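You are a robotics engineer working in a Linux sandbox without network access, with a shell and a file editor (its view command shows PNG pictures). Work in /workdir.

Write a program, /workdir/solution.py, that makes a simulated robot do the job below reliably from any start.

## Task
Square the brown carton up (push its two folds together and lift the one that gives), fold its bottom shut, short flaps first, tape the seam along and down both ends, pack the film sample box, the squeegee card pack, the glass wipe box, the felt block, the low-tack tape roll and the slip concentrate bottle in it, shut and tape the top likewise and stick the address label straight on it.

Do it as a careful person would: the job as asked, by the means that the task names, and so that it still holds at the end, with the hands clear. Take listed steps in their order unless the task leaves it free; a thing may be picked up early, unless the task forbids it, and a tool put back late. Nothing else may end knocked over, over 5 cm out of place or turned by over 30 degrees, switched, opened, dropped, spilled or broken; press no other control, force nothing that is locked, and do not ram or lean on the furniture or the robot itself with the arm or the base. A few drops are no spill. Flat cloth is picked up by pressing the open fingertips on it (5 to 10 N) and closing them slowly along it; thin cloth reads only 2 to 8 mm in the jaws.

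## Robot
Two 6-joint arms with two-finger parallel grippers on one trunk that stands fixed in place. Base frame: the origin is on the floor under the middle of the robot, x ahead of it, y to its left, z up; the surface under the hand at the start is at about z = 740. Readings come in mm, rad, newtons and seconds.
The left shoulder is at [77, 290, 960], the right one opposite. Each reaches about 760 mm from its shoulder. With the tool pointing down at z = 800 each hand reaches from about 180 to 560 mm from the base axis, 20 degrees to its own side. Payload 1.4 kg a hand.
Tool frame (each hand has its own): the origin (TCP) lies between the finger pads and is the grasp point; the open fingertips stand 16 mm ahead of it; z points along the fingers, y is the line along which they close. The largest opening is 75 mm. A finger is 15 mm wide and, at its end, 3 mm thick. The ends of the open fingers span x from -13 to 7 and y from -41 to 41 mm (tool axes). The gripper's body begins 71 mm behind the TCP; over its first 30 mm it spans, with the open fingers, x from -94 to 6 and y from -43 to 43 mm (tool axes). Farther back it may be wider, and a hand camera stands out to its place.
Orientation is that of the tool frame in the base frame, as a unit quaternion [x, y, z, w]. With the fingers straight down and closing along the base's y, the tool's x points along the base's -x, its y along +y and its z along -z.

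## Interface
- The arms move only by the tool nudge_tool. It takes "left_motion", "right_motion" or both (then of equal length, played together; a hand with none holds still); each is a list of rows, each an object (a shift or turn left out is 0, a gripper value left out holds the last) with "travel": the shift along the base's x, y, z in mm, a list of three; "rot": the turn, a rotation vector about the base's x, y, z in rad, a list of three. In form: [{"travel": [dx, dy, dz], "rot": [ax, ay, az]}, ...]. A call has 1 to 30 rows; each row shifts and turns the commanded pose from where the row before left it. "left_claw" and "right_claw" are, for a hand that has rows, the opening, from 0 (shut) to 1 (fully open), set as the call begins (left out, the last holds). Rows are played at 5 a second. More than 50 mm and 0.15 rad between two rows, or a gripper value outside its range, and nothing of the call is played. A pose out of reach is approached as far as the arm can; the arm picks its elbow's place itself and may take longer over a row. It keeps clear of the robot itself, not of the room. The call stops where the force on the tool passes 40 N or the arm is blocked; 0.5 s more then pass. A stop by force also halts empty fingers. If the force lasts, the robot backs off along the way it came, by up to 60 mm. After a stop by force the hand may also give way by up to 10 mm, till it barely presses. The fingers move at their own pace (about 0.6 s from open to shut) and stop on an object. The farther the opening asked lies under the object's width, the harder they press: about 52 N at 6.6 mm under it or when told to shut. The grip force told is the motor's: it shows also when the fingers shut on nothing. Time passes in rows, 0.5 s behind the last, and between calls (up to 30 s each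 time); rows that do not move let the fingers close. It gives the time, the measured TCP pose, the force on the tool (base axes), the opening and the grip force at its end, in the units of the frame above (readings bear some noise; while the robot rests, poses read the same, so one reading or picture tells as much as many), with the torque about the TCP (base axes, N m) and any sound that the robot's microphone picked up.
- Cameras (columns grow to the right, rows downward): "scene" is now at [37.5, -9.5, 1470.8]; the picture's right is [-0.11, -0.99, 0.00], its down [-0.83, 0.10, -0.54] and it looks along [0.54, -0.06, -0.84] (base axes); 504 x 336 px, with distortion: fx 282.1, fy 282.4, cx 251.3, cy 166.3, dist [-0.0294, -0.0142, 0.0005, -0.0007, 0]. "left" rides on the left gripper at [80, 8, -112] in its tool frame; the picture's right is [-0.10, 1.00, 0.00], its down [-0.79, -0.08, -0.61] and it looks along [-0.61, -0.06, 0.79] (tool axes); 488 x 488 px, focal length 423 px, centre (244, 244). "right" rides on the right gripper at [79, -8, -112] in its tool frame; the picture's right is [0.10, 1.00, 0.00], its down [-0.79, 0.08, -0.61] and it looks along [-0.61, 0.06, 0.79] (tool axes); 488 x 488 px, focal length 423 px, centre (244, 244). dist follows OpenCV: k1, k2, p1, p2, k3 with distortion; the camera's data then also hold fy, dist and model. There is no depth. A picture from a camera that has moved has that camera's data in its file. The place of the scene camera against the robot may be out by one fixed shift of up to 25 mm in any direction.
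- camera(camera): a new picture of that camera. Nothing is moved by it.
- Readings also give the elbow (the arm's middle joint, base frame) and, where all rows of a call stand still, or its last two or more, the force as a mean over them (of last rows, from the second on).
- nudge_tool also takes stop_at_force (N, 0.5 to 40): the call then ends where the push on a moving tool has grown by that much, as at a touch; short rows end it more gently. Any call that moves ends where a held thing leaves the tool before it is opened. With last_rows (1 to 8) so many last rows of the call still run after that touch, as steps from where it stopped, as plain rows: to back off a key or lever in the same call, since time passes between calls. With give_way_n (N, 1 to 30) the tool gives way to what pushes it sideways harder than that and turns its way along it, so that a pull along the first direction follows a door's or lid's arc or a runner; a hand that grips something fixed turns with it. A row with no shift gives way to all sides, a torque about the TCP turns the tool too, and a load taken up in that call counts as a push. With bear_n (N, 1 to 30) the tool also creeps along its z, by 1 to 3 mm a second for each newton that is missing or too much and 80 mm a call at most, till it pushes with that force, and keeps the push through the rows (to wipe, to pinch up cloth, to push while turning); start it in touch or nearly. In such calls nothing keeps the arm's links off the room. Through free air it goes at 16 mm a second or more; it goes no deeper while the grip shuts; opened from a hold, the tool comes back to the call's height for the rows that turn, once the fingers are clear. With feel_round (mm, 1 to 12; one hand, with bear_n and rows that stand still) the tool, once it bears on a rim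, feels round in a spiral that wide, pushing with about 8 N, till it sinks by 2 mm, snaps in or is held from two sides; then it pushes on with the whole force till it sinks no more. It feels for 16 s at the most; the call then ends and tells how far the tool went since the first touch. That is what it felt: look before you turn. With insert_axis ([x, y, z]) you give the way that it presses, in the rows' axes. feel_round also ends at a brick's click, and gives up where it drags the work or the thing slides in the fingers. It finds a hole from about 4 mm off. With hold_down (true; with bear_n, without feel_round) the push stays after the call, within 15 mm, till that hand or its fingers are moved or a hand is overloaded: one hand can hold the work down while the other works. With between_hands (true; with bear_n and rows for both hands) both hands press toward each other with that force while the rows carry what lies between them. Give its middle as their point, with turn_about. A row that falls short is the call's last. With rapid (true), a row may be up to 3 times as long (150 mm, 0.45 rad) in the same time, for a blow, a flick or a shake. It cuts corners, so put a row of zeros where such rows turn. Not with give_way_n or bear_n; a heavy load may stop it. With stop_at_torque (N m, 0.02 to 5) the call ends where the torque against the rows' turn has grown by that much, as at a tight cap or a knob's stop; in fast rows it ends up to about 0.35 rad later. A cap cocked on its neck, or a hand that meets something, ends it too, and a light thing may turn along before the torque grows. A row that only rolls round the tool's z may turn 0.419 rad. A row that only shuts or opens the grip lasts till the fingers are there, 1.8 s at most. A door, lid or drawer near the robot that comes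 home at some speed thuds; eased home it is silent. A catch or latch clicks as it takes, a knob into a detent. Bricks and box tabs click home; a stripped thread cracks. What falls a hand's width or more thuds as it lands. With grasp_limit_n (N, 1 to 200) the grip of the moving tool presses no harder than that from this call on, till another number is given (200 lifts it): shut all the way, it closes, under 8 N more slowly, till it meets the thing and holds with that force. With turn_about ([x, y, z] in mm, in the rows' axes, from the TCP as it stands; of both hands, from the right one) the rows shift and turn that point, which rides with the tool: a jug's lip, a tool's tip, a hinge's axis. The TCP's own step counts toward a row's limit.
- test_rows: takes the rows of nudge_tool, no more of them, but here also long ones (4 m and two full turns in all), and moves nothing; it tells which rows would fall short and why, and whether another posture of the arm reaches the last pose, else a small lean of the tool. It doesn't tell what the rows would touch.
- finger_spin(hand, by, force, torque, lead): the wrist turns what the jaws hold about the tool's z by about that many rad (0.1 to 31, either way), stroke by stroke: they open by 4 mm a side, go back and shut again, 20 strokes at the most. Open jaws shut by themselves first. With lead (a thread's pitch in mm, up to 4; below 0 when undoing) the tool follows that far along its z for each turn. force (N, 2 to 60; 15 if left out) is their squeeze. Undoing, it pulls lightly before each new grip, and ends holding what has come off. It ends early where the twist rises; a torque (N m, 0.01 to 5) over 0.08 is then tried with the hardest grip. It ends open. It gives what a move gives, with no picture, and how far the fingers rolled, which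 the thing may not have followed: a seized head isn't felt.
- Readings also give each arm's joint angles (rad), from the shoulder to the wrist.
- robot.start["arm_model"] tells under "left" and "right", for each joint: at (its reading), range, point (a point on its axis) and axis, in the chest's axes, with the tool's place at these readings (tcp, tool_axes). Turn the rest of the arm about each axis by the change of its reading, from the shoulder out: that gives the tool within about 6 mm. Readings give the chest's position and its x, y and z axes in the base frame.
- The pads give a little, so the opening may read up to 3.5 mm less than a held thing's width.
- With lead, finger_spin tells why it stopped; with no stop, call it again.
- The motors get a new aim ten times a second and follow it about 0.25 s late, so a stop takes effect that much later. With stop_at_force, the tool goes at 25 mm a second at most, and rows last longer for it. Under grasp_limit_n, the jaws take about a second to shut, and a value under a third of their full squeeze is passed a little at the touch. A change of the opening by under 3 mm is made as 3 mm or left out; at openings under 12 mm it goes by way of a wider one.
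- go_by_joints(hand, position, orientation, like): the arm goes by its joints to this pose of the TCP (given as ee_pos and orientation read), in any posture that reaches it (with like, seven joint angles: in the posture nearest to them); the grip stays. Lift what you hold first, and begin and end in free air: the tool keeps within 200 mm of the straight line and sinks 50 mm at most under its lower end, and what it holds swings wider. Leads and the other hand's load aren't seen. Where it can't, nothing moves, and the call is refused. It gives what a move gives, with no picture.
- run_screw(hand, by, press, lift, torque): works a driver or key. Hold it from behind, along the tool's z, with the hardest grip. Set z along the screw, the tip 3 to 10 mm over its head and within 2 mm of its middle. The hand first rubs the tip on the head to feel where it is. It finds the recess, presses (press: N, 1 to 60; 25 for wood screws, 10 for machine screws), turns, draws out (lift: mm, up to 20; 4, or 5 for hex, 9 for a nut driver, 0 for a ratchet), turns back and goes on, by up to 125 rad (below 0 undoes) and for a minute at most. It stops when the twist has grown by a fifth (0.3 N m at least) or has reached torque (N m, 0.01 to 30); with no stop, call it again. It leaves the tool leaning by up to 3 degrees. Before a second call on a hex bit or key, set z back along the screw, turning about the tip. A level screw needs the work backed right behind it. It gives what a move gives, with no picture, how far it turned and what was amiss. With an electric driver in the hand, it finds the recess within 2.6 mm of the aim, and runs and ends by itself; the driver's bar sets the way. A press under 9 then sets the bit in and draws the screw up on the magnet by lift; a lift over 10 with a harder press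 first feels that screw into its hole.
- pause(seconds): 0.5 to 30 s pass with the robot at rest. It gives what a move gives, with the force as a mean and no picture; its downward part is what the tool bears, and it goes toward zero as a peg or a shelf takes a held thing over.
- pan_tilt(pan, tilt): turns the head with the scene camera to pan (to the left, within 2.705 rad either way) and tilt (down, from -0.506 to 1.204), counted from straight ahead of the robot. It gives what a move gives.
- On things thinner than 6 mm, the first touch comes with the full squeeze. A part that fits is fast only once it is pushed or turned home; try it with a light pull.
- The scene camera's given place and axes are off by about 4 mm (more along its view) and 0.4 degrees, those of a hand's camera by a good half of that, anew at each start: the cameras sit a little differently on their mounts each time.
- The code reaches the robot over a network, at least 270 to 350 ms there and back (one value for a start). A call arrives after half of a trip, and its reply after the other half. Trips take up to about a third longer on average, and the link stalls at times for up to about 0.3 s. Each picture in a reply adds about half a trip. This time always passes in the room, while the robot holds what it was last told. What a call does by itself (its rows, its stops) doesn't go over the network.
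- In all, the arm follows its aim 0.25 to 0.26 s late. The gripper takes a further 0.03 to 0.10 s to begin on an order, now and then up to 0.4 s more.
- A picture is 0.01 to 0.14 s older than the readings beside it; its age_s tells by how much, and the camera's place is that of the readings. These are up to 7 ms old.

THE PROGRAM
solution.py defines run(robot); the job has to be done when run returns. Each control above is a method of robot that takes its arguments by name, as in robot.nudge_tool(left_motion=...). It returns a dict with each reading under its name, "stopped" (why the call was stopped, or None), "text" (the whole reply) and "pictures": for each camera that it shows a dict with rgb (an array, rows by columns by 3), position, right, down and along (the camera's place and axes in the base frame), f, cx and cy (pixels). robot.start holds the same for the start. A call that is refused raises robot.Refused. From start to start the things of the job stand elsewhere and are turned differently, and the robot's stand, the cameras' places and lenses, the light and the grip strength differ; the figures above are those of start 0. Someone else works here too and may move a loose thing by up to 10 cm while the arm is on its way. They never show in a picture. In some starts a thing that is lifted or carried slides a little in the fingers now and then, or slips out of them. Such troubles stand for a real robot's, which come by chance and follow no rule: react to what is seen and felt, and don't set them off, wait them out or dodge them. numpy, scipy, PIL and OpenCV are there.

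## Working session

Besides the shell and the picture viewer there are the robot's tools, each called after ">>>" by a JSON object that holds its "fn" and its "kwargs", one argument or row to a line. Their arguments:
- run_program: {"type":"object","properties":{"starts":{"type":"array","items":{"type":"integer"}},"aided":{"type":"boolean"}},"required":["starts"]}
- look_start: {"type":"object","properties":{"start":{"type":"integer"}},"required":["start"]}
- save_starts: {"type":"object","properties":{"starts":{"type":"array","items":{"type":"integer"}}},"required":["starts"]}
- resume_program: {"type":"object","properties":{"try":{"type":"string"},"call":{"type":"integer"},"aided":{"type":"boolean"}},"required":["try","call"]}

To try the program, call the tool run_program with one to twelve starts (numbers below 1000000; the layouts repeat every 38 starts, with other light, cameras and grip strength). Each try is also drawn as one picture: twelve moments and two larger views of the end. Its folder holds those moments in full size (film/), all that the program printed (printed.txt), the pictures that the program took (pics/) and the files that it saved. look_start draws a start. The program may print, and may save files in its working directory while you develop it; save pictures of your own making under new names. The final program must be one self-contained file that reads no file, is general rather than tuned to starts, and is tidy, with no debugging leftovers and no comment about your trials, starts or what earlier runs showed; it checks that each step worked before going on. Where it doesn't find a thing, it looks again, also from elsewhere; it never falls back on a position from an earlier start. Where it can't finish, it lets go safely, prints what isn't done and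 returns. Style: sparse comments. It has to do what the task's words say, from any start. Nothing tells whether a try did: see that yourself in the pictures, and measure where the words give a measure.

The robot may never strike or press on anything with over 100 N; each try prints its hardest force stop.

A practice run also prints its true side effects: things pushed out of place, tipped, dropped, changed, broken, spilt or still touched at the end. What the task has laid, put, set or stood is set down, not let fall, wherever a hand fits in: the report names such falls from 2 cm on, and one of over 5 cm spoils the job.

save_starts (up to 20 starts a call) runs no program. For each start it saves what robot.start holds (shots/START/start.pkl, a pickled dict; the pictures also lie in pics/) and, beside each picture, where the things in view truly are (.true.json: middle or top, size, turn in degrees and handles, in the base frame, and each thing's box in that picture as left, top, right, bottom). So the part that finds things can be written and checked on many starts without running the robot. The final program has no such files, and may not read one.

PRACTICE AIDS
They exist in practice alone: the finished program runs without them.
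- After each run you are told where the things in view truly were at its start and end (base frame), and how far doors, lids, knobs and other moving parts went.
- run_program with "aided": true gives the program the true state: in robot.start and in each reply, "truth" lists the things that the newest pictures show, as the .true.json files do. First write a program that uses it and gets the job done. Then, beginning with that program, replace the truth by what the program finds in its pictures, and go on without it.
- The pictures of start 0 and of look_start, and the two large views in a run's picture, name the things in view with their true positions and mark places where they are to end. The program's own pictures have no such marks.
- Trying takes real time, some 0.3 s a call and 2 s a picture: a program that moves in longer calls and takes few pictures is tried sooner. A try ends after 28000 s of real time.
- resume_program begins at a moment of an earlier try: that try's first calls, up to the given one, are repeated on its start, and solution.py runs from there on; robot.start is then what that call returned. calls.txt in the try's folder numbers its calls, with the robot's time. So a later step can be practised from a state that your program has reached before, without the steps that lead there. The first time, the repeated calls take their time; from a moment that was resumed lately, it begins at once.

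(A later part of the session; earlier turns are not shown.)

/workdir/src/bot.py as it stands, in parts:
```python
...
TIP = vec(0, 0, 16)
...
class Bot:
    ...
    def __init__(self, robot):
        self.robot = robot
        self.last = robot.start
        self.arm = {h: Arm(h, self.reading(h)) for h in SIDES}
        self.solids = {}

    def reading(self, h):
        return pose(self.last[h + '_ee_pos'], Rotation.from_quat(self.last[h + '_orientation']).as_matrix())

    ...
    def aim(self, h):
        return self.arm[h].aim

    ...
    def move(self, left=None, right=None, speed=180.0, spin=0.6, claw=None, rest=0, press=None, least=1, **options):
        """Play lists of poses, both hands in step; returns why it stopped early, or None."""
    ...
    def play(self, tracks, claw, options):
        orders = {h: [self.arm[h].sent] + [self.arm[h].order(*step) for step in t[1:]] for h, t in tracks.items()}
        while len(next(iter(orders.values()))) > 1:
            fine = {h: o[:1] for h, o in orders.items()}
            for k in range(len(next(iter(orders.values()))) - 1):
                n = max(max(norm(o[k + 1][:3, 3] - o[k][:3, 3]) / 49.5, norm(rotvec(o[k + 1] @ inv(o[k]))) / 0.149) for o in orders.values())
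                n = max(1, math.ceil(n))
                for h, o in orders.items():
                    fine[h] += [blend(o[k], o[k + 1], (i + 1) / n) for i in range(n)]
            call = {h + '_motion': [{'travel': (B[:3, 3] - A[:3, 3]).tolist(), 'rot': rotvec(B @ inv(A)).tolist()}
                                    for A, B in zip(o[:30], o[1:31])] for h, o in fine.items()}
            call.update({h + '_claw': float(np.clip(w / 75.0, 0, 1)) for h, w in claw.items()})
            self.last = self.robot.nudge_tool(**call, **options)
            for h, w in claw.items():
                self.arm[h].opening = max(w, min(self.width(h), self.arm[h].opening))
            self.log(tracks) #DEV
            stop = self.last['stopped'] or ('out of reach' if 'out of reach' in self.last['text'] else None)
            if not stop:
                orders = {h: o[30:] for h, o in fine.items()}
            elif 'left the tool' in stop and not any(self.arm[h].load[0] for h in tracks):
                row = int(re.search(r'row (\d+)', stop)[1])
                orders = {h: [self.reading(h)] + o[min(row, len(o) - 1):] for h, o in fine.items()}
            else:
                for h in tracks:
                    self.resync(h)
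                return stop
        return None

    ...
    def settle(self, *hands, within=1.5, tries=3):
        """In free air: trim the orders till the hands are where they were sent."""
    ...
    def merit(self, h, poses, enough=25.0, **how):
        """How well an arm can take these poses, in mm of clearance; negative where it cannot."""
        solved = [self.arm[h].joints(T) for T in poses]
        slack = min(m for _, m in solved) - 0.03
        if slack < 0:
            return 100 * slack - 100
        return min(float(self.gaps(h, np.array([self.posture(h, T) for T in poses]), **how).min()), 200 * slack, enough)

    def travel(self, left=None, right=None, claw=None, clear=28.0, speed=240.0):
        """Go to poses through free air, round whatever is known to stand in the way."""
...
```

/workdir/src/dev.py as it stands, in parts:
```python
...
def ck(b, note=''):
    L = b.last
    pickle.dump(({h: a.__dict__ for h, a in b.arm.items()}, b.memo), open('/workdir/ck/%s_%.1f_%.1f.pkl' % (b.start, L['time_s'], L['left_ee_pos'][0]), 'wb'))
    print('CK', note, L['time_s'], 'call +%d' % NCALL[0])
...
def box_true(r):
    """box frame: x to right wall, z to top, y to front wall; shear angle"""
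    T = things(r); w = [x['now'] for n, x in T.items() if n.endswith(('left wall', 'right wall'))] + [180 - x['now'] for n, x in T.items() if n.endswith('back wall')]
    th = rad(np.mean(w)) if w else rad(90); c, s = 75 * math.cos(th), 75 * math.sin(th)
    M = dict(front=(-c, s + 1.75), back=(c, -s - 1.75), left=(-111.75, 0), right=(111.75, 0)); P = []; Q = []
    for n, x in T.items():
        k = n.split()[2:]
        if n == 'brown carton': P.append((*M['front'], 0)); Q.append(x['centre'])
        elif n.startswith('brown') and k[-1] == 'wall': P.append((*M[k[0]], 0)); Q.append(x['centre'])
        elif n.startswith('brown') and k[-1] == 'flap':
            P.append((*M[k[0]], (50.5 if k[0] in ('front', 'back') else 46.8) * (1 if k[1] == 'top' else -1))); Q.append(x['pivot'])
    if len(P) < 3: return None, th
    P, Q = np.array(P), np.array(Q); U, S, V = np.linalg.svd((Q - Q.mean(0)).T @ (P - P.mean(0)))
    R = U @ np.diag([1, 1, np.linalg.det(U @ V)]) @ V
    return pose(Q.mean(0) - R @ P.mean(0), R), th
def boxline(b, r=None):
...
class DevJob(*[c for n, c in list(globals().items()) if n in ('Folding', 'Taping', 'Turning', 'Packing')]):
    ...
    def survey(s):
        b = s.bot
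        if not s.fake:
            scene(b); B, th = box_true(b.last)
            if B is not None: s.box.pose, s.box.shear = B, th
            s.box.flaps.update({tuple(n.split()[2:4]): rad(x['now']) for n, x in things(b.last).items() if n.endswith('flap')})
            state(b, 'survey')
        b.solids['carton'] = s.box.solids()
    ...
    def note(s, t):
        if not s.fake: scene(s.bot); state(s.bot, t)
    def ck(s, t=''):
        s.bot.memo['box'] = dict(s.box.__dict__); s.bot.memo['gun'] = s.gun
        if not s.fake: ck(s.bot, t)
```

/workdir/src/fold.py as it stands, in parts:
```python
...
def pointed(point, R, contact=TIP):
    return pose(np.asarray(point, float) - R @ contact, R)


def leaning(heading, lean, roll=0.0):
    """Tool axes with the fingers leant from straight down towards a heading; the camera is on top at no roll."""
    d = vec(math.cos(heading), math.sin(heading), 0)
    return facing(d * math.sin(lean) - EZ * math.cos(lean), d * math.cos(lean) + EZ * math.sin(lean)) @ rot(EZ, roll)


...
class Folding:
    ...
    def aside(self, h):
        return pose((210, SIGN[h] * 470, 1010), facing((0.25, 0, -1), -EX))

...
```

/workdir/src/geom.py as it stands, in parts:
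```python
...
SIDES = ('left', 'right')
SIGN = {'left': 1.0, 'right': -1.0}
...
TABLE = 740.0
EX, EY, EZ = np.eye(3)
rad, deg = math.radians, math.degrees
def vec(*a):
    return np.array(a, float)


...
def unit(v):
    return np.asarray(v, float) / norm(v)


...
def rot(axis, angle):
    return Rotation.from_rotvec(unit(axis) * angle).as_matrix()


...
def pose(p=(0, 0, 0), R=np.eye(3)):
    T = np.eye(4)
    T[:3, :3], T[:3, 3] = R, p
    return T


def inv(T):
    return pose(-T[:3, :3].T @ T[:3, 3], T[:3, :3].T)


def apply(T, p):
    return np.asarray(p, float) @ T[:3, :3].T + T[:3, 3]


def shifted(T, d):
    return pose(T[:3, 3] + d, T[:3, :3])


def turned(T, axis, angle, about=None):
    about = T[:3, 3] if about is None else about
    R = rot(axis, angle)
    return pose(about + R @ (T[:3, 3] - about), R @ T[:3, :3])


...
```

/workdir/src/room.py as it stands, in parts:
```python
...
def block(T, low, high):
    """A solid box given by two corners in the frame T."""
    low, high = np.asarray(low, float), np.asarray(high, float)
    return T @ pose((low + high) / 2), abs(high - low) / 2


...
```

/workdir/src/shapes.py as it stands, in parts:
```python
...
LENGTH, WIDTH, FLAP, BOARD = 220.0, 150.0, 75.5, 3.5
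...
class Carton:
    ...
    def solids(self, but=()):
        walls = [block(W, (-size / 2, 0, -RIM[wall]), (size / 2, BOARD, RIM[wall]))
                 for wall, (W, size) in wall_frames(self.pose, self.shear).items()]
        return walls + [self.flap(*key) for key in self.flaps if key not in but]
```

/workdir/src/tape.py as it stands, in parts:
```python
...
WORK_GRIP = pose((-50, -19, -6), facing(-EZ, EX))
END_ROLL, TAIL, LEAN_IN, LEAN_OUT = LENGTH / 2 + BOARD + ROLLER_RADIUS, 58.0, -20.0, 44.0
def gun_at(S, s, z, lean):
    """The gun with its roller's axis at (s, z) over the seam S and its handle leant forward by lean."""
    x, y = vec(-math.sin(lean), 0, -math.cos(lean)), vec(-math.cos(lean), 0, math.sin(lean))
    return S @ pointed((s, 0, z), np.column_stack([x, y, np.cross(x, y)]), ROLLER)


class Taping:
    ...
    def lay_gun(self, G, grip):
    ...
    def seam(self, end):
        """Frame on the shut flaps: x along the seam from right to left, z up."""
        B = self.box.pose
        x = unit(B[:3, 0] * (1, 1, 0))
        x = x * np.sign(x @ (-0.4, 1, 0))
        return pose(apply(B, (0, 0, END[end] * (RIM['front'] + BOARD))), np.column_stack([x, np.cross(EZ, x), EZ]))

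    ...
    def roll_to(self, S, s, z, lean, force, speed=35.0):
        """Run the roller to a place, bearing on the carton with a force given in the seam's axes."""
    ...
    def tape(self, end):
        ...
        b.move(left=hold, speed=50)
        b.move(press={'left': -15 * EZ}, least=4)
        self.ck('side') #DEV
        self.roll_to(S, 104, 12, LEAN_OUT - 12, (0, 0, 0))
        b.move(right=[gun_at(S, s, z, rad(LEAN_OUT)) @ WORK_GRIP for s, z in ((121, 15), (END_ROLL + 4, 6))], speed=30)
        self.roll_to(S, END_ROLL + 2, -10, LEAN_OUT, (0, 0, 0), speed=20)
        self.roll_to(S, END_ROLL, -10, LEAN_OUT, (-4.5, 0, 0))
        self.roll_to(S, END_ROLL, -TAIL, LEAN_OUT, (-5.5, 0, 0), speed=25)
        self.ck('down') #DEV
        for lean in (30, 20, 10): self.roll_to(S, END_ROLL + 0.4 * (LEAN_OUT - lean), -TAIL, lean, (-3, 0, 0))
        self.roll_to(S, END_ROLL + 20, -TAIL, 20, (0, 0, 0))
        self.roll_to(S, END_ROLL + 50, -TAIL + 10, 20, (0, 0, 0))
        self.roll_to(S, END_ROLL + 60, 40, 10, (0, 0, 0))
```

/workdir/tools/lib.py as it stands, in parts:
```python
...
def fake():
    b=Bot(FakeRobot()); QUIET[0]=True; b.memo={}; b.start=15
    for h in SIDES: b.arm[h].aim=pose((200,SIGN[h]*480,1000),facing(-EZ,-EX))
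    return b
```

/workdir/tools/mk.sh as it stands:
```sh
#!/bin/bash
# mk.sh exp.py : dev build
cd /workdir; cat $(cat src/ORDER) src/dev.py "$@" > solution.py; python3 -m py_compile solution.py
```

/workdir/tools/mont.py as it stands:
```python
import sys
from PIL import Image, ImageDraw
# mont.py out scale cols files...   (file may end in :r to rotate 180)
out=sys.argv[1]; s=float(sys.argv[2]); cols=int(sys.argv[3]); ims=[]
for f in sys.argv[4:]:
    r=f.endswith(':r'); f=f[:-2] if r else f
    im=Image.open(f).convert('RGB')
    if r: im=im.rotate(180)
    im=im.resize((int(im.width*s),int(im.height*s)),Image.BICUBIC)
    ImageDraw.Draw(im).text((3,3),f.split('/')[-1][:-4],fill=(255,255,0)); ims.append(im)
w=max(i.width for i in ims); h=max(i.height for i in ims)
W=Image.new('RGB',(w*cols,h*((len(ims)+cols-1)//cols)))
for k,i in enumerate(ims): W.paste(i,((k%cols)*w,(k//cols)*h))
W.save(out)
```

```bash
cd /workdir; cat exp/e3.py; cat /tmp/s3.py; ls runs/038_start15 runs/038_start15/film; tail -30 runs/038_start15/printed.txt; cat shots/15/pics/000_scene.true.json | head -c 5000
```

```text
def run(robot):
    b=devbot(robot,15)
    def lean(a): return facing([0.15,math.sin(rad(a)),-math.cos(rad(a))],-EX)
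    QUIET[0]=True
    X,Y=445,35
    b.swing(left=tip((X,Y+125,830),lean(0)),right=tip((X,Y-275,830),lean(0)),claw={'left':0,'right':0})
    for aL,aR,f in ((-25,8,26),(-12,0,26),(-35,15,26),(0,15,26)):
        r=snap(b,show='xx'); i=true_carton(r); yaw=rad(i['yaw']+90); F=pose(vec(*i['top'][:2],0),rot(EZ,yaw))@pose((45,0,0))
        print('TRY',aL,aR,f,i)
        RL=lean(aL); RR=lean(aR); u=F[:3,1]
        b.move(left=F@tip((0,125,790),RL),right=F@tip((0,-275,790),RR))
        b.move(left=F@tip((0,125,760),RL),right=F@tip((0,-275,760),RR)); b.settle(*SIDES)
        b.move(left=F@tip((0,125,740),RL),right=F@tip((0,-275,740),RR),speed=40)
        b.move(left=F@tip((0,112,740),RL),right=F@tip((0,-263,740),RR),speed=40)
        b.move(press={'left':-f*u-2*EZ,'right':f*u+0.5*EZ},least=12)
        snap(b,show='wall')
        for z in (2,4,6,9,12,16,22,30):
            s=b.move(right=F@tip((0,-263+z*z/300,740+z),RR),speed=10)
            print(z,b.error('right'),b.push('right'),b.error('left'),live(b))
            if s or b.error('right')[1]>15: break
        if things(b.last).get('brown carton left wall',{}).get('now',0)>8: ck(b); return
        b.move(press={'left':(0,0,0),'right':(0,0,0)},least=5)
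        b.move(left=F@tip((0,135,790),RL),right=F@tip((0,-285,790),RR)); b.settle(*SIDES)
exec(open('/workdir/tools/lib.py').read())
b=fake()
for h in SIDES: b.arm[h].opening=56
def solid(B): return [block(B,(-113,-78,-54),(113,78,126))]
def grips(n):
    # n: outward normal in box frame
    e1=np.cross(n,EZ); half=113.5 if abs(n[0]) else 78.5
    for tilt in (15,35,50):
        for ph in range(0,360,30):
            side=e1*math.cos(rad(ph))+EZ*math.sin(rad(ph))
            z=-(n*math.cos(rad(tilt))+side*math.sin(rad(tilt)))
            for cam in (1,-1):
                if cam<0 and tilt>25: continue
                yield (tilt,ph,cam),pointed(n*half,facing(z,cam*side))
for x,y,psi in ((410,-46,131),(450,-80,140)):
  B=pose((x,y,866),rot(EZ,rad(psi))@np.column_stack([-EX,EY,-EZ]))
  res=[]
  for ax,name,rest,rad_ in ((EX,'ends',78.5,148),(EY,'long',113.5,170)):
    n=ax*np.sign((B[:3,:3]@ax)[1])
    G={}
    for h in SIDES:
        G[h]=[]
        for k,g in grips(n*SIGN[h]):
            b.solids={'c':solid(B)}
            m=b.merit(h,[B@g@pose((0,0,-18)),B@g@pose((0,0,-40))],skip=['arm'],enough=10)*2.5
            if m>0: G[h].append((m,k,g))
    print(name,{h:len(v) for h,v in G.items()})
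    b.solids={}
    for sg in (1,-1):
      for ahead in (60,75,90,105,120):
        for gx in (400,440,480):
            a0=B[:3,:3]@n; d=rad(ahead)-math.atan2(a0[1],a0[0])
            def P(t):
                return pose((x+(gx-x)*t,y+(-20-y)*t,740+rad_+22),rot(EZ,d*t)@B[:3,:3]@rot(n,sg*t*math.pi/2))
            path=[P(t) for t in (0,.25,.5,.75,1)]; path.append(pose((gx,-20,740+rest),path[-1][:3,:3]))
            best={h:max([(min(m,b.merit(h,[T@g for T in path],skip=['arm'])),k) for m,k,g in G[h]],default=(-999,None)) for h in SIDES}
            res.append((min(v[0] for v in best.values()),name,sg,ahead,gx,path[-1][:3,2].round(1).tolist(),best['left'][1],best['right'][1]))
  for r in sorted(res,key=lambda r:-r[0])[:14]: print('%.0f'%r[0],*r[1:])
runs/038_start15:
calls.txt
film
film.png
pics
printed.txt
solution.py

runs/038_start15/film:
00_55s.png
01_75s.png
02_93s.png
03_106s.png
04_129s.png
05_143s.png
06_169s.png
07_192s.png
08_220s.png
09_268s.png
10_347s.png
11_366s.png
   >> [300.9] heard: rip
  roll (-106, 12) [-109.    0.   11.] F [-1.  2.  7.] box 410,-46,866 yaw-48
   >> [305.4] heard: rip
   >> [306.6] heard: rip
  roll (-50, 12) [-50.  -0.  13.] F [-1.  0.  7.] box 410,-46,866 yaw-48
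   >> [309.6] heard: rip
   >> [310.9] heard: rip
  roll (8, 12) [ 6. -1. 16.] F [-1.  1. 10.] box 410,-46,866 yaw-48
   >> [321.9] heard: rip, rip
   >> [323.0] heard: rip
  roll (60, 12) [60.  0. 14.] F [-1. -0.  7.] box 410,-46,866 yaw-49
   >> [327.5] heard: rip, rip
  roll (104, 12) [104.   0.  13.] F [-0.  0.  6.] box 410,-46,866 yaw-48
survey 328s box 410,-46,866 yaw-48 sh87 Bb90 Fb90 Lb95 Rb94 | l e0,0,3 F0,0,0 r e3,-3,0 F0,0,6 
   choose hold the carton [np.float64(6.93), 60, 150, 55, 120]
CK side 336.3 call +156
  roll (104, 12) [102.  -2.  14.] F [-1. -1. -0.] box 410,-46,866 yaw-48
  roll (127.5, -10) [129.  -1.  -8.] F [-0. -0.  0.] box 410,-46,866 yaw-48
   >> [344.4] heard: rip
  roll (125.5, -10) [120.   1.  -8.] F [ 4. -0.  0.] box 410,-46,866 yaw-48
   >> [347.3] heard: rip
  roll (125.5, -58.0) [120.  -1. -58.] F [ 5. -1.  0.] box 410,-46,866 yaw-49
CK down 348.3 call +162
   >> [350.6] heard: snap
  roll (131.1, -58.0) [124.  -4. -53.] F [ 2. -1.  1.] box 410,-46,866 yaw-49
  roll (135.1, -58.0) [132.  -3. -50.] F [2. 0. 3.] box 410,-46,866 yaw-49
  roll (139.1, -58.0) [134.  -9. -40.] F [ 2. -0.  3.] box 410,-46,866 yaw-49
  roll (145.5, -58.0) [146.  -0. -57.] F [-0. -2. -1.] box 410,-46,866 yaw-49
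  roll (175.5, -48.0) [177.  -3. -46.] F [-0. -1. -0.] box 410,-46,866 yaw-49
  roll (185.5, 40) [187.  -1.  41.] F [-0. -1.  0.] box 410,-46,866 yaw-49
{"time_s": 0.0, "things": [{"name": "brown carton", "centre": [445.0, 35.0, 742.0], "size": [220.0, 101.0, 4.0], "yaw": -90.0, "tilt": 0, "foot_top_z": [740.0, 743.0]}, {"name": "film sample box", "centre": [599.0, 401.0, 758.0], "size": [140.0, 36.0, 36.0], "yaw": -113.0, "tilt": 0, "foot_top_z": [740.0, 776.0], "box": [179, 151, 187, 163]}, {"name": "brown carton inside", "top": [400.0, 35.0, 818.0], "size": [208.0, 138.0], "yaw": -90.0}, {"name": "squeegee card pack", "centre": [481.0, 327.0, 749.0], "size": [88.0, 54.0, 18.0], "yaw": 11.0, "tilt": 0, "foot_top_z": [740.0, 758.0], "box": [191, 187, 210, 205]}, {"name": "glass wipe box", "centre": [629.0, 127.0, 754.0], "size": [70.0, 48.0, 28.0], "yaw": 49.0, "tilt": 0, "foot_top_z": [740.0, 768.0], "box": [254, 162, 275, 182]}, {"name": "felt block", "centre": [365.0, 252.0, 752.0], "size": [70.0, 36.0, 24.0], "yaw": 155.0, "tilt": 0, "foot_top_z": [740.0, 764.0], "box": [197, 214, 220, 238]}, {"name": "low-tack tape roll", "centre": [314.0, 398.0, 749.0], "size": [52.0, 52.0, 19.0], "yaw": 112.0, "tilt": 0, "foot_top_z": [740.0, 759.0], "box": [153, 221, 170, 239]}, {"name": "slip concentrate bottle", "centre": [697.0, 279.0, 775.0], "size": [34.0, 34.0, 71.0], "yaw": -142.0, "tilt": 0, "foot_top_z": [740.0, 811.0], "box": [227, 141, 236, 157]}, {"name": "brown carton left bottom flap", "centre": [360.0, 70.0, 748.0], "handles": [[330.0, 46.0, 749.0]], "moves": "turns", "axis": [0.0, -1.0, 0.03], "pivot": [398.0, 70.0, 748.0], "now": 0.0, "shut_open": [90.0, 0.0], "box": [238, 226, 287, 259]}, {"name": "brown carton back bottom flap", "centre": [356.0, -115.0, 751.0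], "handles": [[326.0, -151.0, 751.0]], "moves": "turns", "axis": [0.0, -1.0, 0.0], "pivot": [394.0, -115.0, 751.0], "now": 0.0, "shut_open": [90.0, 0.0], "box": [285, 237, 360, 280]}, {"name": "brown carton front bottom flap", "centre": [356.0, 35.0, 742.0], "handles": [[326.0, 71.0, 742.0]], "moves": "turns", "axis": [0.0, 1.0, 0.0], "pivot": [394.0, 35.0, 742.0], "now": 0.0, "shut_open": [90.0, 0.0], "box": [237, 238, 307, 267]}, {"name": "brown carton left wall", "centre": [445.0, 70.0, 748.0], "moves": "turns", "axis": [-1.0, 0.0, 0.0], "pivot": [445.0, -5.0, 749.0], "now": 2.0, "shut_open": [90.0, 0.0], "box": [243, 201, 293, 236]}, {"name": "brown carton back wall", "centre": [445.0, -115.0, 751.0], "moves": "turns", "axis": [-1.0, 0.0, 0.0], "pivot": [445.0, -225.0, 749.0], "now": 178.0, "shut_open": [90.0, 0.0], "box": [288, 210, 360, 255]}, {"name": "brown carton left top flap", "centre": [530.0, 70.0, 748.0], "handles": [[560.0, 70.0, 748.0]], "moves": "turns", "axis": [0.0, 1.0, -0.03], "pivot": [492.0, 70.0, 748.0], "now": 0.0, "shut_open": [90.0, 0.0], "box": [251, 185, 295, 210]}, {"name": "brown carton front top flap", "centre": [534.0, 35.0, 742.0], "handles": [[564.0, 35.0, 742.0]], "moves": "turns", "axis": [0.0, -1.0, 0.0], "pivot": [496.0, 35.0, 742.0], "now": 0.0, "shut_open": [90.0, 0.0], "box": [257, 184, 297, 210]}, {"name": "brown carton back top flap", "centre": [534.0, -115.0, 751.0], "handles": [[564.0, -115.0, 751.0]], "moves": "turns", "axis": [0.0, 1.0, 0.0], "pivot": [496.0, -115.0, 751.0], "now": 0.0, "shut_open": [90.0, 0.0], "box": [294, 192, 312, 214]}]}
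```

View /workdir/start0/pics/000_scene.png

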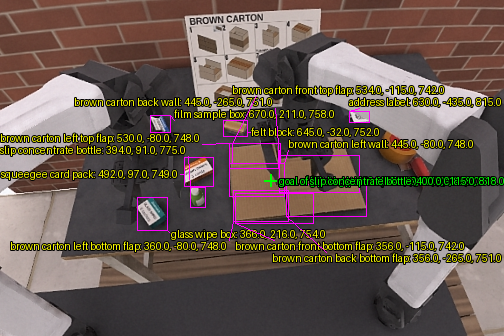

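```bash
cd /workdir; python3 - <<'E'
import re
s=open('src/bot.py').read()
s=s.replace("""        self.solids = {}

    def reading""","""        self.solids = {}
        self.heard = ''

    def reading""")
s=s.replace("""            self.log(tracks) #DEV
""","""            self.heard += ' '.join(re.findall(r'heard: ([^\\n]*)', self.last['text']))
            self.log(tracks) #DEV
""")
open('src/bot.py','w').write(s)
s=open('src/tape.py').read()
i=s.index("        self.ck('down') #DEV")
s=s[:i]+'''        self.ck('down') #DEV
        self.cut(S)

    def cut(self, S):
        b = self.bot
        b.heard = ''
        for lean in (36, 29, 22, 15):
            self.roll_to(S, END_ROLL + 0.4 * (LEAN_OUT - lean), -TAIL, lean, (-3, 0, 0))
            if 'snap' in b.heard:
                break
        self.roll_to(S, END_ROLL + 25, -TAIL, lean, (0, 0, 0))
        b.move(press={'left': np.zeros(3)}, least=3)
        b.move(left=shifted(b.aim('left'), 50 * EZ), right=gun_at(S, END_ROLL + 40, -TAIL + 30, rad(lean)) @ WORK_GRIP, speed=60)
        b.arm['right'].contact = TIP
        b.travel(left=self.aside('left'))
        b.travel(right=shifted(self.gun @ WORK_GRIP, 60 * EZ))
        self.lay_gun(self.gun, WORK_GRIP)
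'''
open('src/tape.py','w').write(s)
E
cat > /tmp/s4.py <<'E'
exec(open('/workdir/tools/lib.py').read())
b=fake()
for h in SIDES: b.arm[h].opening=0
def solid(B): return [block(B,(-113.5,-78.5,-54),(113.5,78.5,126))]
for x,y,psi in ((410,-46,131),(440,-70,138),(400,-20,120)):
  B=pose((x,y,866),rot(EZ,rad(psi))@np.column_stack([-EX,EY,-EZ]))
  ax=rot(EZ,rad(psi))@EX; d=np.cross(ax,EZ)
  for hh in (110,135):
    G0=vec(x,y,740+hh)-55*d; foot=vec(x,y,740)+78.5*d
    def P(t):
        T=turned(B,ax,-t*math.pi/2*np.sign(np.cross(ax,EZ)@d)*-1,foot)
        return T
    g=apply(inv(B),G0)
    path=[]
    for t in np.linspace(0,1,5):
        T=P(t); G=apply(T,g); T=shifted(T,(G0+t*60*d-G)*(1,1,0)); path.append(T)
    print(x,y,psi,hh,'end',path[-1][:3,3],path[-1][:3,2],'G',[apply(T,g)[2].round() for T in path])
    for h in SIDES:
        res=[]; n=ax*SIGN[h]
        for lean in (10,20,30,45,60):
          for off in (-40,-20,0,20,40):
            for roll in range(0,360,30):
                R=leaning(math.atan2(-n[1],-n[0])+rad(off),rad(lean),rad(roll))
                sc=[]
                for T in path:
                    b.solids={'c':solid(T)}
                    sc.append(b.merit(h,[pointed(apply(T,g)+n*(113.5+12),R)],skip=['arm'],enough=12))
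                res.append((min(sc),lean,off,roll))
        res.sort(key=lambda r:-r[0]); print(h,[(round(r[0]),*r[1:]) for r in res[:9]], sum(r[0]>4 for r in res))
E
python3 /tmp/s4.py
```

```text
410 -46 131 110 end [425.8 -32.2 818.5] [-0.8 -0.7 -0. ] G [np.float64(850.0), np.float64(893.0), np.float64(912.0), np.float64(905.0), np.float64(874.0)]
left [(11, 60, 0, 210), (11, 60, 0, 90), (11, 60, -20, 240), (11, 60, -20, 60), (11, 60, -20, 180), (11, 60, -20, 210), (11, 60, 20, 90), (11, 60, -20, 90), (10, 45, 0, 120)] 42
right [(10, 60, -40, 300), (10, 60, -40, 210), (10, 60, -40, 240), (10, 60, -40, 180), (10, 60, -40, 0), (10, 60, -40, 330), (10, 60, -40, 270), (9, 45, -40, 270), (9, 45, -40, 0)] 30
410 -46 131 135 end [407.  -48.6 818.5] [-0.8 -0.7 -0. ] G [np.float64(875.0), np.float64(916.0), np.float64(930.0), np.float64(915.0), np.float64(874.0)]
left [(11, 60, 0, 210), (11, 60, 0, 90), (11, 60, 0, 240), (11, 60, -20, 60), (11, 60, -20, 240), (11, 60, -20, 210), (11, 60, -20, 180), (11, 60, 20, 90), (11, 60, 20, 240)] 82
right [(10, 60, -40, 0), (10, 60, -40, 240), (10, 60, -40, 330), (10, 60, -40, 180), (10, 60, -40, 300), (10, 60, -40, 270), (10, 60, -40, 210), (9, 45, -40, 210), (9, 45, -40, 0)] 34
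440 -70 138 110 end [454.1 -54.4 818.5] [-0.7 -0.7  0. ] G [np.float64(850.0), np.float64(893.0), np.float64(912.0), np.float64(905.0), np.float64(874.0)]
left [(11, 60, 0, 240), (11, 60, 0, 210), (11, 60, 0, 90), (11, 60, 20, 240), (11, 60, -20, 150), (11, 60, -20, 210), (11, 60, -20, 60), (11, 60, -20, 180), (11, 60, -20, 240)] 50
right [(9, 45, -40, 30), (9, 45, -40, 0), (8, 30, -40, 0), (8, 30, -40, 30), (8, 20, -40, 0), (3, 45, -40, 180), (2, 10, -40, 0), (-7, 30, -40, 180), (-12, 20, -40, 180)] 5
440 -70 138 135 end [437.3 -73.  818.5] [-0.7 -0.7  0. ] G [np.float64(875.0), np.float64(916.0), np.float64(930.0), np.float64(915.0), np.float64(874.0)]
left [(11, 60, 0, 210), (11, 60, 0, 240), (11, 60, 0, 90), (11, 60, -20, 210), (11, 60, 20, 240), (11, 60, -20, 90), (11, 60, -20, 180), (11, 60, -20, 270), (11, 60, 20, 90)] 87
right [(9, 45, -40, 30), (8, 30, -40, 30), (4, 30, -40, 0), (3, 20, -40, 0), (-11, 10, -40, 150), (-101, 10, -40, 0), (-102, 45, -40, 0), (-102, 20, -40, 150), (-103, 20, -40, 30)] 3
400 -20 120 110 end [418.2  -9.5 818.5] [-0.9 -0.5  0. ] G [np.float64(850.0), np.float64(893.0), np.float64(912.0), np.float64(905.0), np.float64(874.0)]
left [(11, 60, 0, 180), (11, 60, 0, 90), (11, 60, 0, 210), (11, 60, 0, 60), (11, 60, -20, 180), (11, 60, -20, 210), (11, 60, 20, 210), (11, 60, -20, 30), (11, 60, -20, 150)] 56
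right [(11, 60, -20, 240), (11, 60, -20, 300), (11, 60, -20, 180), (11, 60, -20, 210), (11, 60, -20, 270), (11, 60, -20, 330), (11, 60, -20, 0), (11, 60, -20, 30), (10, 45, -20, 30)] 61
400 -20 120 135 end [396.5 -22.  818.5] [-0.9 -0.5  0. ] G [np.float64(875.0), np.float64(916.0), np.float64(930.0), np.float64(915.0), np.float64(874.0)]
left [(11, 60, 0, 210), (11, 60, 0, 180), (11, 60, 0, 90), (11, 60, 0, 60), (11, 60, 0, 240), (11, 60, -20, 90), (11, 60, -20, 210), (11, 60, -20, 30), (11, 60, -20, 60)] 93
right [(11, 60, -20, 0), (11, 60, -20, 330), (11, 60, -20, 180), (11, 60, -20, 210), (11, 60, -20, 240), (11, 60, -20, 270), (11, 60, -20, 300), (11, 60, -20, 30), (10, 45, -20, 30)] 66
```

```bash
cd /workdir; cat > src/turn.py <<'E'


# ---------------------------------------------------------------- moving the carton

def heading_of(v):
    return math.atan2(v[1], v[0])


class Turning:
    def clasps(self, path, spot, axis):
        """Ways to hold the carton between two fingertips on a line through spot, along a path of poses."""
        b, box = self.bot, self.box
        half = (LENGTH * axis[0] + WIDTH * axis[1]) / 2 + BOARD
        marks = path[::max(1, (len(path) - 1) // 3)]
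        rooms = [{'carton': [(T @ inv(box.pose) @ P, size) for P, size in box.solids()]} for T in marks]
        side = np.sign(sum(T[:3, :3] @ axis for T in marks) @ (-0.2, 1, 0))

        def tips(h, poses, lean, off, roll, gap):
            n = axis * side * SIGN[h]
            return [pointed(apply(T, spot + n * (half + gap)), leaning(heading_of(T[:3, :3] @ -n) + rad(off), rad(lean), rad(roll))) for T in poses]

        def options(h):
            for way in itertools.product((20, 35, 50, 65), (0, -20, 20, -40, 40), range(-180, 180, 30)):
                score = 12.0
                for T, room in zip(tips(h, marks, *way, 14), rooms):
                    score = min(score, b.merit(h, [T], skip=['arm'], opening=0, instead=room)) if score > 0 else score
                if score > 0:
                    score = min(score, b.merit(h, tips(h, marks[::3], *way, 30) + tips(h, marks, *way, 0), skip=['arm', 'carton'], opening=0))
                yield score - 0.04 * abs(way[1]) + 0.03 * way[0], way
        best = {h: max(options(h), key=lambda o: o[0]) for h in SIDES}
        print('   clasp', best) #DEV
        return min(score for score, _ in best.values()), lambda h, poses, gap: tips(h, poses, *best[h][1], gap)

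    def lead(self, path, tips, force, speed):
        b = self.bot

        def squeeze(T, f):
            inward = {h: unit(tips(h, [T], 0)[0][:3, 3] - tips(h, [T], 1)[0][:3, 3]) for h in SIDES}
            return {h: f * inward[h] for h in SIDES}
        b.travel(**{h: tips(h, path[:1], 30)[0] for h in SIDES}, claw={'left': 0, 'right': 0})
        b.move(**{h: tips(h, path[:1], 12) for h in SIDES}, speed=60)
        b.settle(*SIDES)
        b.move(**{h: tips(h, path[:1], 2) for h in SIDES}, speed=25)
        b.move(press=squeeze(path[0], force), least=4)
        self.note('clasped') #DEV
        for i in range(1, len(path), 3):
            part = path[i:i + 3]
            b.move(**{h: tips(h, part, 2) for h in SIDES}, press=squeeze(part[-1], force), speed=speed)
            self.note('lead') #DEV
        b.move(press=squeeze(path[-1], 0), least=5)
        b.move(**{h: tips(h, path[-1:], 30) for h in SIDES}, speed=50)
        self.box.pose = path[-1]
        self.survey()

    def lay_down(self):
        """Tip the carton, which stands on its top flaps, away from the robot onto a long wall."""
        B = self.box.pose
        ahead = B[:3, 1] * np.sign(B[:3, 1] @ (1, 0.5, 0))
        foot = B[:3, 3] * (1, 1, 0) + ahead * (WIDTH / 2 + BOARD) + TABLE * EZ
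        spot = apply(inv(B), B[:3, 3] - 55 * ahead - 12 * EZ)
        path = [turned(B, np.cross(EZ, ahead), t * math.pi / 2, foot) for t in np.linspace(0, 1, 10)]
        path = [shifted(T, (apply(B, spot) + 60 * t * ahead - apply(T, spot)) * (1, 1, 0)) for T, t in zip(path, np.linspace(0, 1, 10))]
        score, tips = self.clasps(path, spot, EX)
        self.lead(path, tips, 5.0, 40)
E
echo "src/geom.py src/cam.py src/room.py src/bot.py src/shapes.py src/fold.py src/tape.py src/turn.py" > src/ORDER
cat > exp/i1.py <<'E'
def run(robot):
    j=DevJob(robot,15); b=j.bot
    S=j.seam('bottom')
    j.cut(S); j.ck('taped')
    j.lay_down(); j.ck('lying')
E
tools/mk.sh exp/i1.py; python3 tools/dry.py ck/15_348.3*
```

```text
   clasp {'left': (11.630052108557173, (65, -20, 60)), 'right': (12.35, (65, -40, -180))}
dry: 26 calls, 55 s sim, 2.5 s cpu
```

>>> {"fn": "resume_program", "kwargs": {
  "try": "runs/038_start15",
  "call": 199,
  "aided": true
}}

```text
start 15: the program ran to its end; ended at 407 s after 32 calls; force stops 0; side effects: none; picture: runs/039_start15/film.png
truly, at the start (base frame, mm): brown carton middle [445.0, 35.0, 742.0], turned -90.0 degrees; film sample box middle [599.0, 401.0, 758.0], turned -113.0 degrees; brown carton inside top [400.0, 35.0, 818.0], turned -90.0 degrees; squeegee card pack middle [481.0, 327.0, 749.0], turned 11.0 degrees; glass wipe box middle [629.0, 127.0, 754.0], turned 49.0 degrees; felt block middle [365.0, 252.0, 752.0], turned 155.0 degrees; low-tack tape roll middle [314.0, 398.0, 749.0], turned 112.0 degrees; slip concentrate bottle middle [697.0, 279.0, 775.0], turned -142.0 degrees; brown carton left bottom flap middle [360.0, 70.0, 748.0], turned to 0.0 degrees (shut 90.0, open 0.0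); brown carton back bottom flap middle [356.0, -115.0, 751.0], turned to 0.0 degrees (shut 90.0, open 0.0); brown carton front bottom flap middle [356.0, 35.0, 742.0], turned to 0.0 degrees (shut 90.0, open 0.0); brown carton left wall middle [445.0, 70.0, 748.0], turned to 2.0 degrees (shut 90.0, open 0.0); brown carton back wall middle [445.0, -115.0, 751.0], turned to 178.0 degrees (shut 90.0, open 0.0); brown carton left top flap middle [530.0, 70.0, 748.0], turned to 0.0 degrees (shut 90.0, open 0.0); brown carton front top flap middle [534.0, 35.0, 742.0], turned to 0.0 degrees (shut 90.0, open 0.0); brown carton back top flap middle [534.0, -115.0, 751.0], turned to 0.0 degrees (shut 90.0, open 0.0)
truly, at the end (base frame, mm): brown carton middle [353.0, -64.0, 895.0], turned -42.0 degrees; film sample box middle [599.0, 401.0, 758.0], turned -113.0 degrees; squeegee card pack middle [481.0, 327.0, 749.0], turned 11.0 degrees; glass wipe box middle [629.0, 127.0, 754.0], turned 49.0 degrees; felt block middle [365.0, 252.0, 752.0], turned 155.0 degrees; low-tack tape roll middle [314.0, 398.0, 749.0], turned 112.0 degrees; slip concentrate bottle middle [697.0, 279.0, 775.0], turned -142.0 degrees; address label middle [630.0, -285.0, 815.0], turned -90.0 degrees; brown carton left bottom flap middle [331.0, 16.0, 820.0], turned to 94.5 degrees (shut 90.0, open 0.0); brown carton right wall middle [438.0, -142.0, 818.0], turned to 87.4 degrees (shut 90.0, open 0.0); brown carton left wall middle [273.0, 9.0, 818.0], turned to 87.4 degrees (shut 90.0, open 0.0); brown carton right bottom flap middle [440.0, -83.0, 817.0], turned to 93.2 degrees (shut 90.0, open 0.0); brown carton front bottom flap middle [387.0, -27.0, 857.0], turned to 90.4 degrees (shut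 90.0, open 0.0); brown carton right top flap middle [381.0, -205.0, 819.0], turned to -0.0 degrees (shut 90.0, open 0.0); brown carton back bottom flap middle [392.0, -31.0, 780.0], turned to 90.4 degrees (shut 90.0, open 0.0); brown carton left top flap middle [216.0, -54.0, 818.0], turned to 1.0 degrees (shut 90.0, open 0.0)
truly, parts that move: brown carton left bottom flap turns from 90 (shut) to 0 (open) degrees: 0 at the start, -0.4 to 159.2 on the way, 94.5 at the end; brown carton back bottom flap turns from 90 (shut) to 0 (open) degrees: 0 at the start, -17 to 90.5 on the way, 90.4 at the end; brown carton front bottom flap turns from 90 (shut) to 0 (open) degrees: 0 at the start, -2.4 to 90.5 on the way, 90.4 at the end; brown carton left wall turns from 90 (shut) to 0 (open) degrees: 2 at the start, 2 to 87.5 on the way, 87.4 at the end; brown carton back wall turns from 90 (shut) to 0 (open) degrees: 178 at the start, 89.4 to 178 on the way, 92.6 at the end; brown carton left top flap turns from 90 (shut) to 0 (open) degrees: 0 at the start, 0 to 1.3 on the way, 1 at the end; brown carton front top flap turns from 90 (shut) to 0 (open) degrees: 0 at the start, -3.1 to 1.5 on the way, 1.4 at the end; brown carton back top flap turns from 90 (shut) to 0 (open) degrees: 0 at the start, -2.2 to 3.6 on the way, 1.1 at the end
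survey 348s box 410,-46,866 yaw-48 sh87 Bb90 Fb90 Lb95 | l e-1,-4,4 F0,-1,15 r e4,-3,3 F-2,4,0 
   >> [350.9] heard: snap
  roll (128.7, -58.0) [123.   1. -57.] F [ 2. -0.  1.] box 410,-46,866 yaw-48
  roll (150.5, -58.0) [151.   1. -58.] F [-0. -0. -1.] box 410,-46,866 yaw-48
CK taped 377.7 call +14
   clasp {'left': (11.651640196130394, (65, -20, -150)), 'right': (12.35, (65, -40, -180))}
clasped 394s box 403,-46,866 yaw-47 sh87 Fb90 Lb95 | l e-1,4,-2 F-1,0,-2 r e-1,1,1 F3,-4,0 
lead 397s box 415,-37,888 yaw-46 z-0.36,-0.35,-0.87 sh87 Bb90 Fb90 Lb95 | l e-2,2,3 F-3,3,0 r e-2,1,0 F3,-4,0 
lead 400s box 357,-70,818 yaw-44 z-0.69,-0.72,0.00 sh87 Bb90 Fb90 Lb94 | l e5,-1,15 F-2,3,2 r e-17,17,6 F1,1,-2 
lead 402s box 355,-66,818 yaw-42 z-0.67,-0.74,0.00 sh87 Bb90 Fb90 Lb94 | l e11,-6,21 F0,0,1 r e-19,16,9 F0,-1,1 
survey 406s box 355,-66,818 yaw-42 z-0.67,-0.74,-0.00 sh87 Bb90 Fb90 Lb94 | l e-3,2,0 F0,0,1 r e1,3,6 F0,0,1 
CK lying 406.0 call +32
```

```bash
cd /workdir; ls runs/039_start15/pics | tail -12; rm -f v/a.png; python3 tools/mont.py v/a.png 1.4 2 $(ls runs/039_start15/pics/*scene.png | tail -5 | head -4)
```

```text
242_scene.json
242_scene.png
265_scene.json
265_scene.png
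267_scene.json
267_scene.png
269_scene.json
269_scene.png
271_scene.json
271_scene.png
274_scene.json
274_scene.png
```

View /workdir/v/a.png

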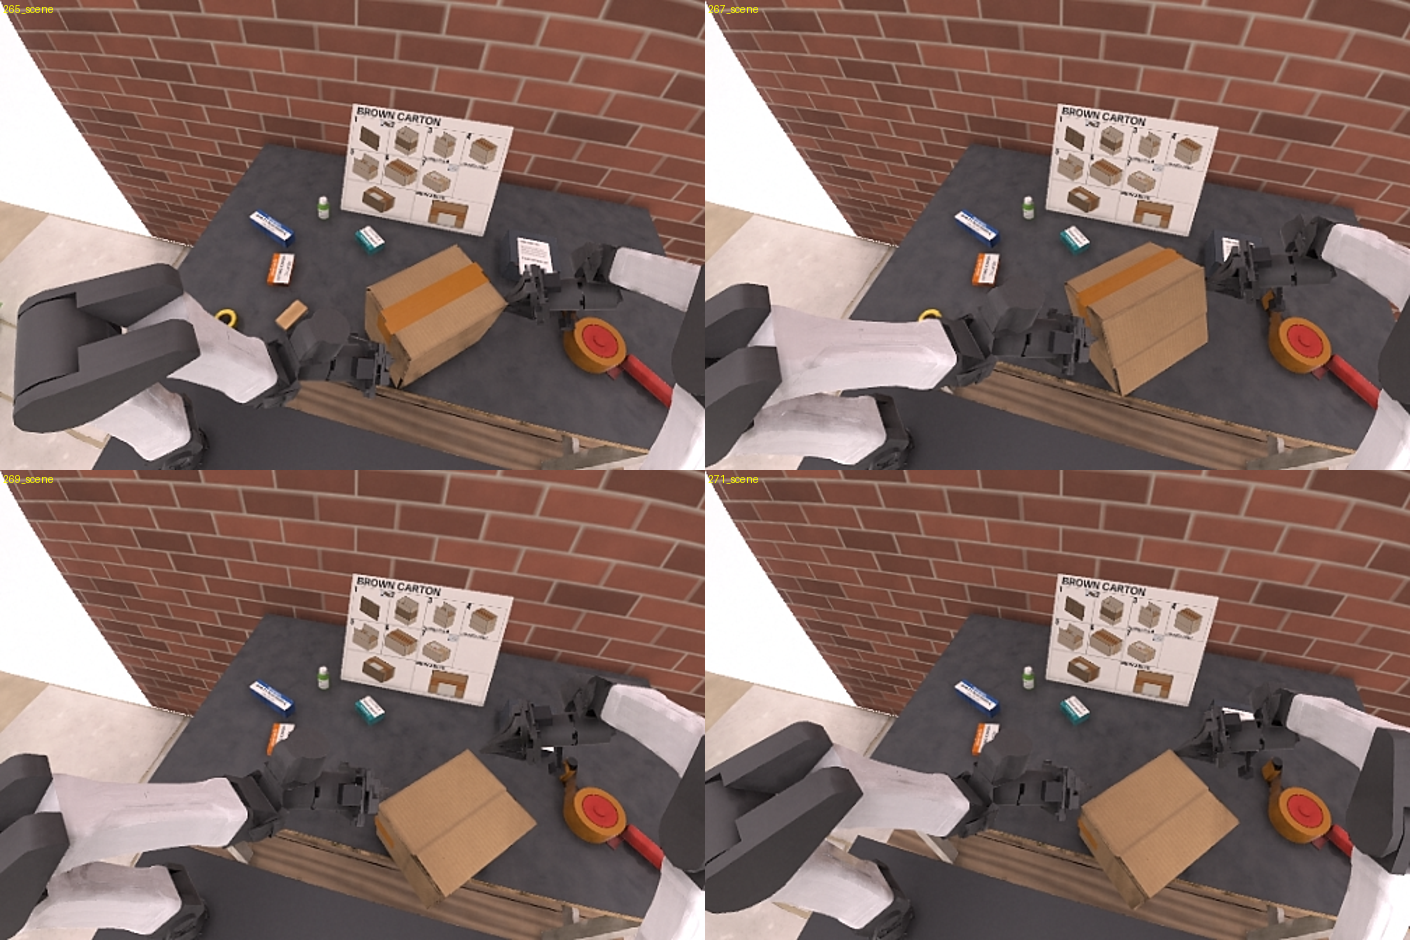

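```bash
cd /workdir
cat > exp/i2.py <<'E'
def run(robot):
    j=DevJob(robot,15); b=j.bot
    B=j.box.pose
    ahead = B[:3, 1] * np.sign(B[:3, 1] @ (1, 0.5, 0))
    foot = B[:3, 3] * (1, 1, 0) + ahead * (WIDTH / 2 + BOARD) + TABLE * EZ
    spot = apply(inv(B), B[:3, 3] - 55 * ahead - 22 * EZ)
    G=apply(B,spot)
    def P(a,fwd,z):
        T=turned(B,np.cross(EZ,ahead),rad(a),G); return shifted(T,fwd*ahead+(z-G[2])*EZ)
    path=[P(0,0,G[2]),P(10,5,865),P(20,10,882),P(30,15,897),P(40,20,908),P(50,20,918),P(60,20,926),P(70,30,920),P(70,45,908),P(70,65,900),P(76,80,892),P(83,85,883),P(90,90,872)]
    score,tips=j.clasps(path,spot,EX)
    j.lead(path,tips,5.0,30); j.ck('lying')
E
tools/mk.sh exp/i2.py; python3 tools/dry.py ck/15_377.7*
```

```text
   clasp {'left': (11.64411445376064, (65, -20, -180)), 'right': (12.35, (65, -40, -150))}
dry: 12 calls, 26 s sim, 1.6 s cpu
```

>>> {"fn": "resume_program", "kwargs": {
  "try": "runs/039_start15",
  "call": 213,
  "aided": true
}}

```text
start 15: the program crashed; ended at 379 s after 2 calls; force stops 0; side effects: none; picture: runs/040_start15/film.png
truly, at the start (base frame, mm): brown carton middle [445.0, 35.0, 742.0], turned -90.0 degrees; film sample box middle [599.0, 401.0, 758.0], turned -113.0 degrees; brown carton inside top [400.0, 35.0, 818.0], turned -90.0 degrees; squeegee card pack middle [481.0, 327.0, 749.0], turned 11.0 degrees; glass wipe box middle [629.0, 127.0, 754.0], turned 49.0 degrees; felt block middle [365.0, 252.0, 752.0], turned 155.0 degrees; low-tack tape roll middle [314.0, 398.0, 749.0], turned 112.0 degrees; slip concentrate bottle middle [697.0, 279.0, 775.0], turned -142.0 degrees; brown carton left bottom flap middle [360.0, 70.0, 748.0], turned to 0.0 degrees (shut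 90.0, open 0.0); brown carton back bottom flap middle [356.0, -115.0, 751.0], turned to 0.0 degrees (shut 90.0, open 0.0); brown carton front bottom flap middle [356.0, 35.0, 742.0], turned to 0.0 degrees (shut 90.0, open 0.0); brown carton left wall middle [445.0, 70.0, 748.0], turned to 2.0 degrees (shut 90.0, open 0.0); brown carton back wall middle [445.0, -115.0, 751.0], turned to 178.0 degrees (shut 90.0, open 0.0); brown carton left top flap middle [530.0, 70.0, 748.0], turned to 0.0 degrees (shut 90.0, open 0.0); brown carton front top flap middle [534.0, 35.0, 742.0], turned to 0.0 degrees (shut 90.0, open 0.0); brown carton back top flap middle [534.0, -115.0, 751.0], turned to 0.0 degrees (shut 90.0, open 0.0)
truly, at the end (base frame, mm): brown carton middle [351.0, -96.0, 866.0], turned -48.0 degrees; film sample box middle [599.0, 401.0, 758.0], turned -113.0 degrees; brown carton inside top [408.0, -45.0, 911.0], turned -48.0 degrees; squeegee card pack middle [481.0, 327.0, 749.0], turned 11.0 degrees; glass wipe box middle [629.0, 127.0, 754.0], turned 49.0 degrees; felt block middle [365.0, 252.0, 752.0], turned 155.0 degrees; low-tack tape roll middle [314.0, 398.0, 749.0], turned 112.0 degrees; slip concentrate bottle middle [697.0, 279.0, 775.0], turned -142.0 degrees; address label middle [630.0, -285.0, 815.0], turned -90.0 degrees; red tape gun middle [441.0, -452.0, 769.0], turned 51.0 degrees; label feeder middle [656.0, -285.0, 777.0], turned -90.0 degrees; brown carton front top flap middle [352.0, -95.0, 778.0], turned to 1.5 degrees (shut 90.0, open 0.0); brown carton front bottom flap middle [380.0, -70.0, 917.0], turned to 90.4 degrees (shut 90.0, open 0.0)
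truly, parts that move: brown carton left bottom flap turns from 90 (shut) to 0 (open) degrees: 0 at the start, 0 to 95.8 on the way, 95.8 at the end; brown carton back bottom flap turns from 90 (shut) to 0 (open) degrees: 0 at the start, 0 to 90.4 on the way, 90.4 at the end; brown carton front bottom flap turns from 90 (shut) to 0 (open) degrees: 0 at the start, 0 to 90.4 on the way, 90.4 at the end; brown carton left wall turns from 90 (shut) to 0 (open) degrees: 2 at the start, 2 to 87.5 on the way, 87.4 at the end; brown carton back wall turns from 90 (shut) to 0 (open) degrees: 178 at the start, 92.6 to 178 on the way, 92.6 at the end; brown carton left top flap turns from 90 (shut) to 0 (open) degrees: 0 at the start, 0 to 1.1 on the way, 1.1 at the end; brown carton front top flap turns from 90 (shut) to 0 (open) degrees: 0 at the start, 0 to 1.5 on the way, 1.5 at the end; brown carton back top flap turns from 90 (shut) to 0 (open) degrees: 0 at the start, 0 to 0 on the way, 0 at the end
survey 378s box 351,-172,866 yaw180 sh90 Fb90 | l e-1,-2,3 F0,0,-1 r e2,-2,-1 F0,0,0 
   clasp {'left': (1.8297301906787737, (35, -20, -180)), 'right': (-0.9507532403598525, (20, -20, 90))}
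Traceback (most recent call last):
  File "solution.py", line 1187, in run
    j.lead(path,tips,5.0,30); j.ck('lying')
    ~~~~~~^^^^^^^^^^^^^^^^^^
  File "solution.py", line 976, in lead
    b.travel(**{h: tips(h, path[:1], 30)[0] for h in SIDES}, claw={'left': 0, 'right': 0})
    ~~~~~~~~^^^^^^^^^^^^^^^^^^^^^^^^^^^^^^^^^^^^^^^^^^^^^^^^^^^^^^^^^^^^^^^^^^^^^^^^^^^^^^
  File "solution.py", line 569, in travel
    raise Trouble('no free way for the %s arm' % ' and '.join(goals))
<run_path>.Trouble: no free way for the left and right arm
```

```bash
cd /workdir; python3 - <<'E'
s=open('src/dev.py').read()
s=s.replace("""        if n == 'brown carton': P.append((*M['front'], 0)); Q.append(x['centre'])
""","""        if n == 'brown carton': P.append((*M['front'], 0)); Q.append(x['centre'])
        elif n == 'brown carton inside': P.append((-c, s - 74.2, -45)); Q.append(x['top'])
""")
s=s.replace("""    R = U @ np.diag([1, 1, np.linalg.det(U @ V)]) @ V
""","""    if S[1] < 500: return None, th
    R = U @ np.diag([1, 1, np.linalg.det(U @ V)]) @ V
""")
s=s.replace("th = rad(np.mean(w)) if w else rad(90)","th = rad(np.mean(w)) if w else rad(88)")
open('src/dev.py','w').write(s)
E
tools/mk.sh exp/i2.py
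```

```text
(no output)
```

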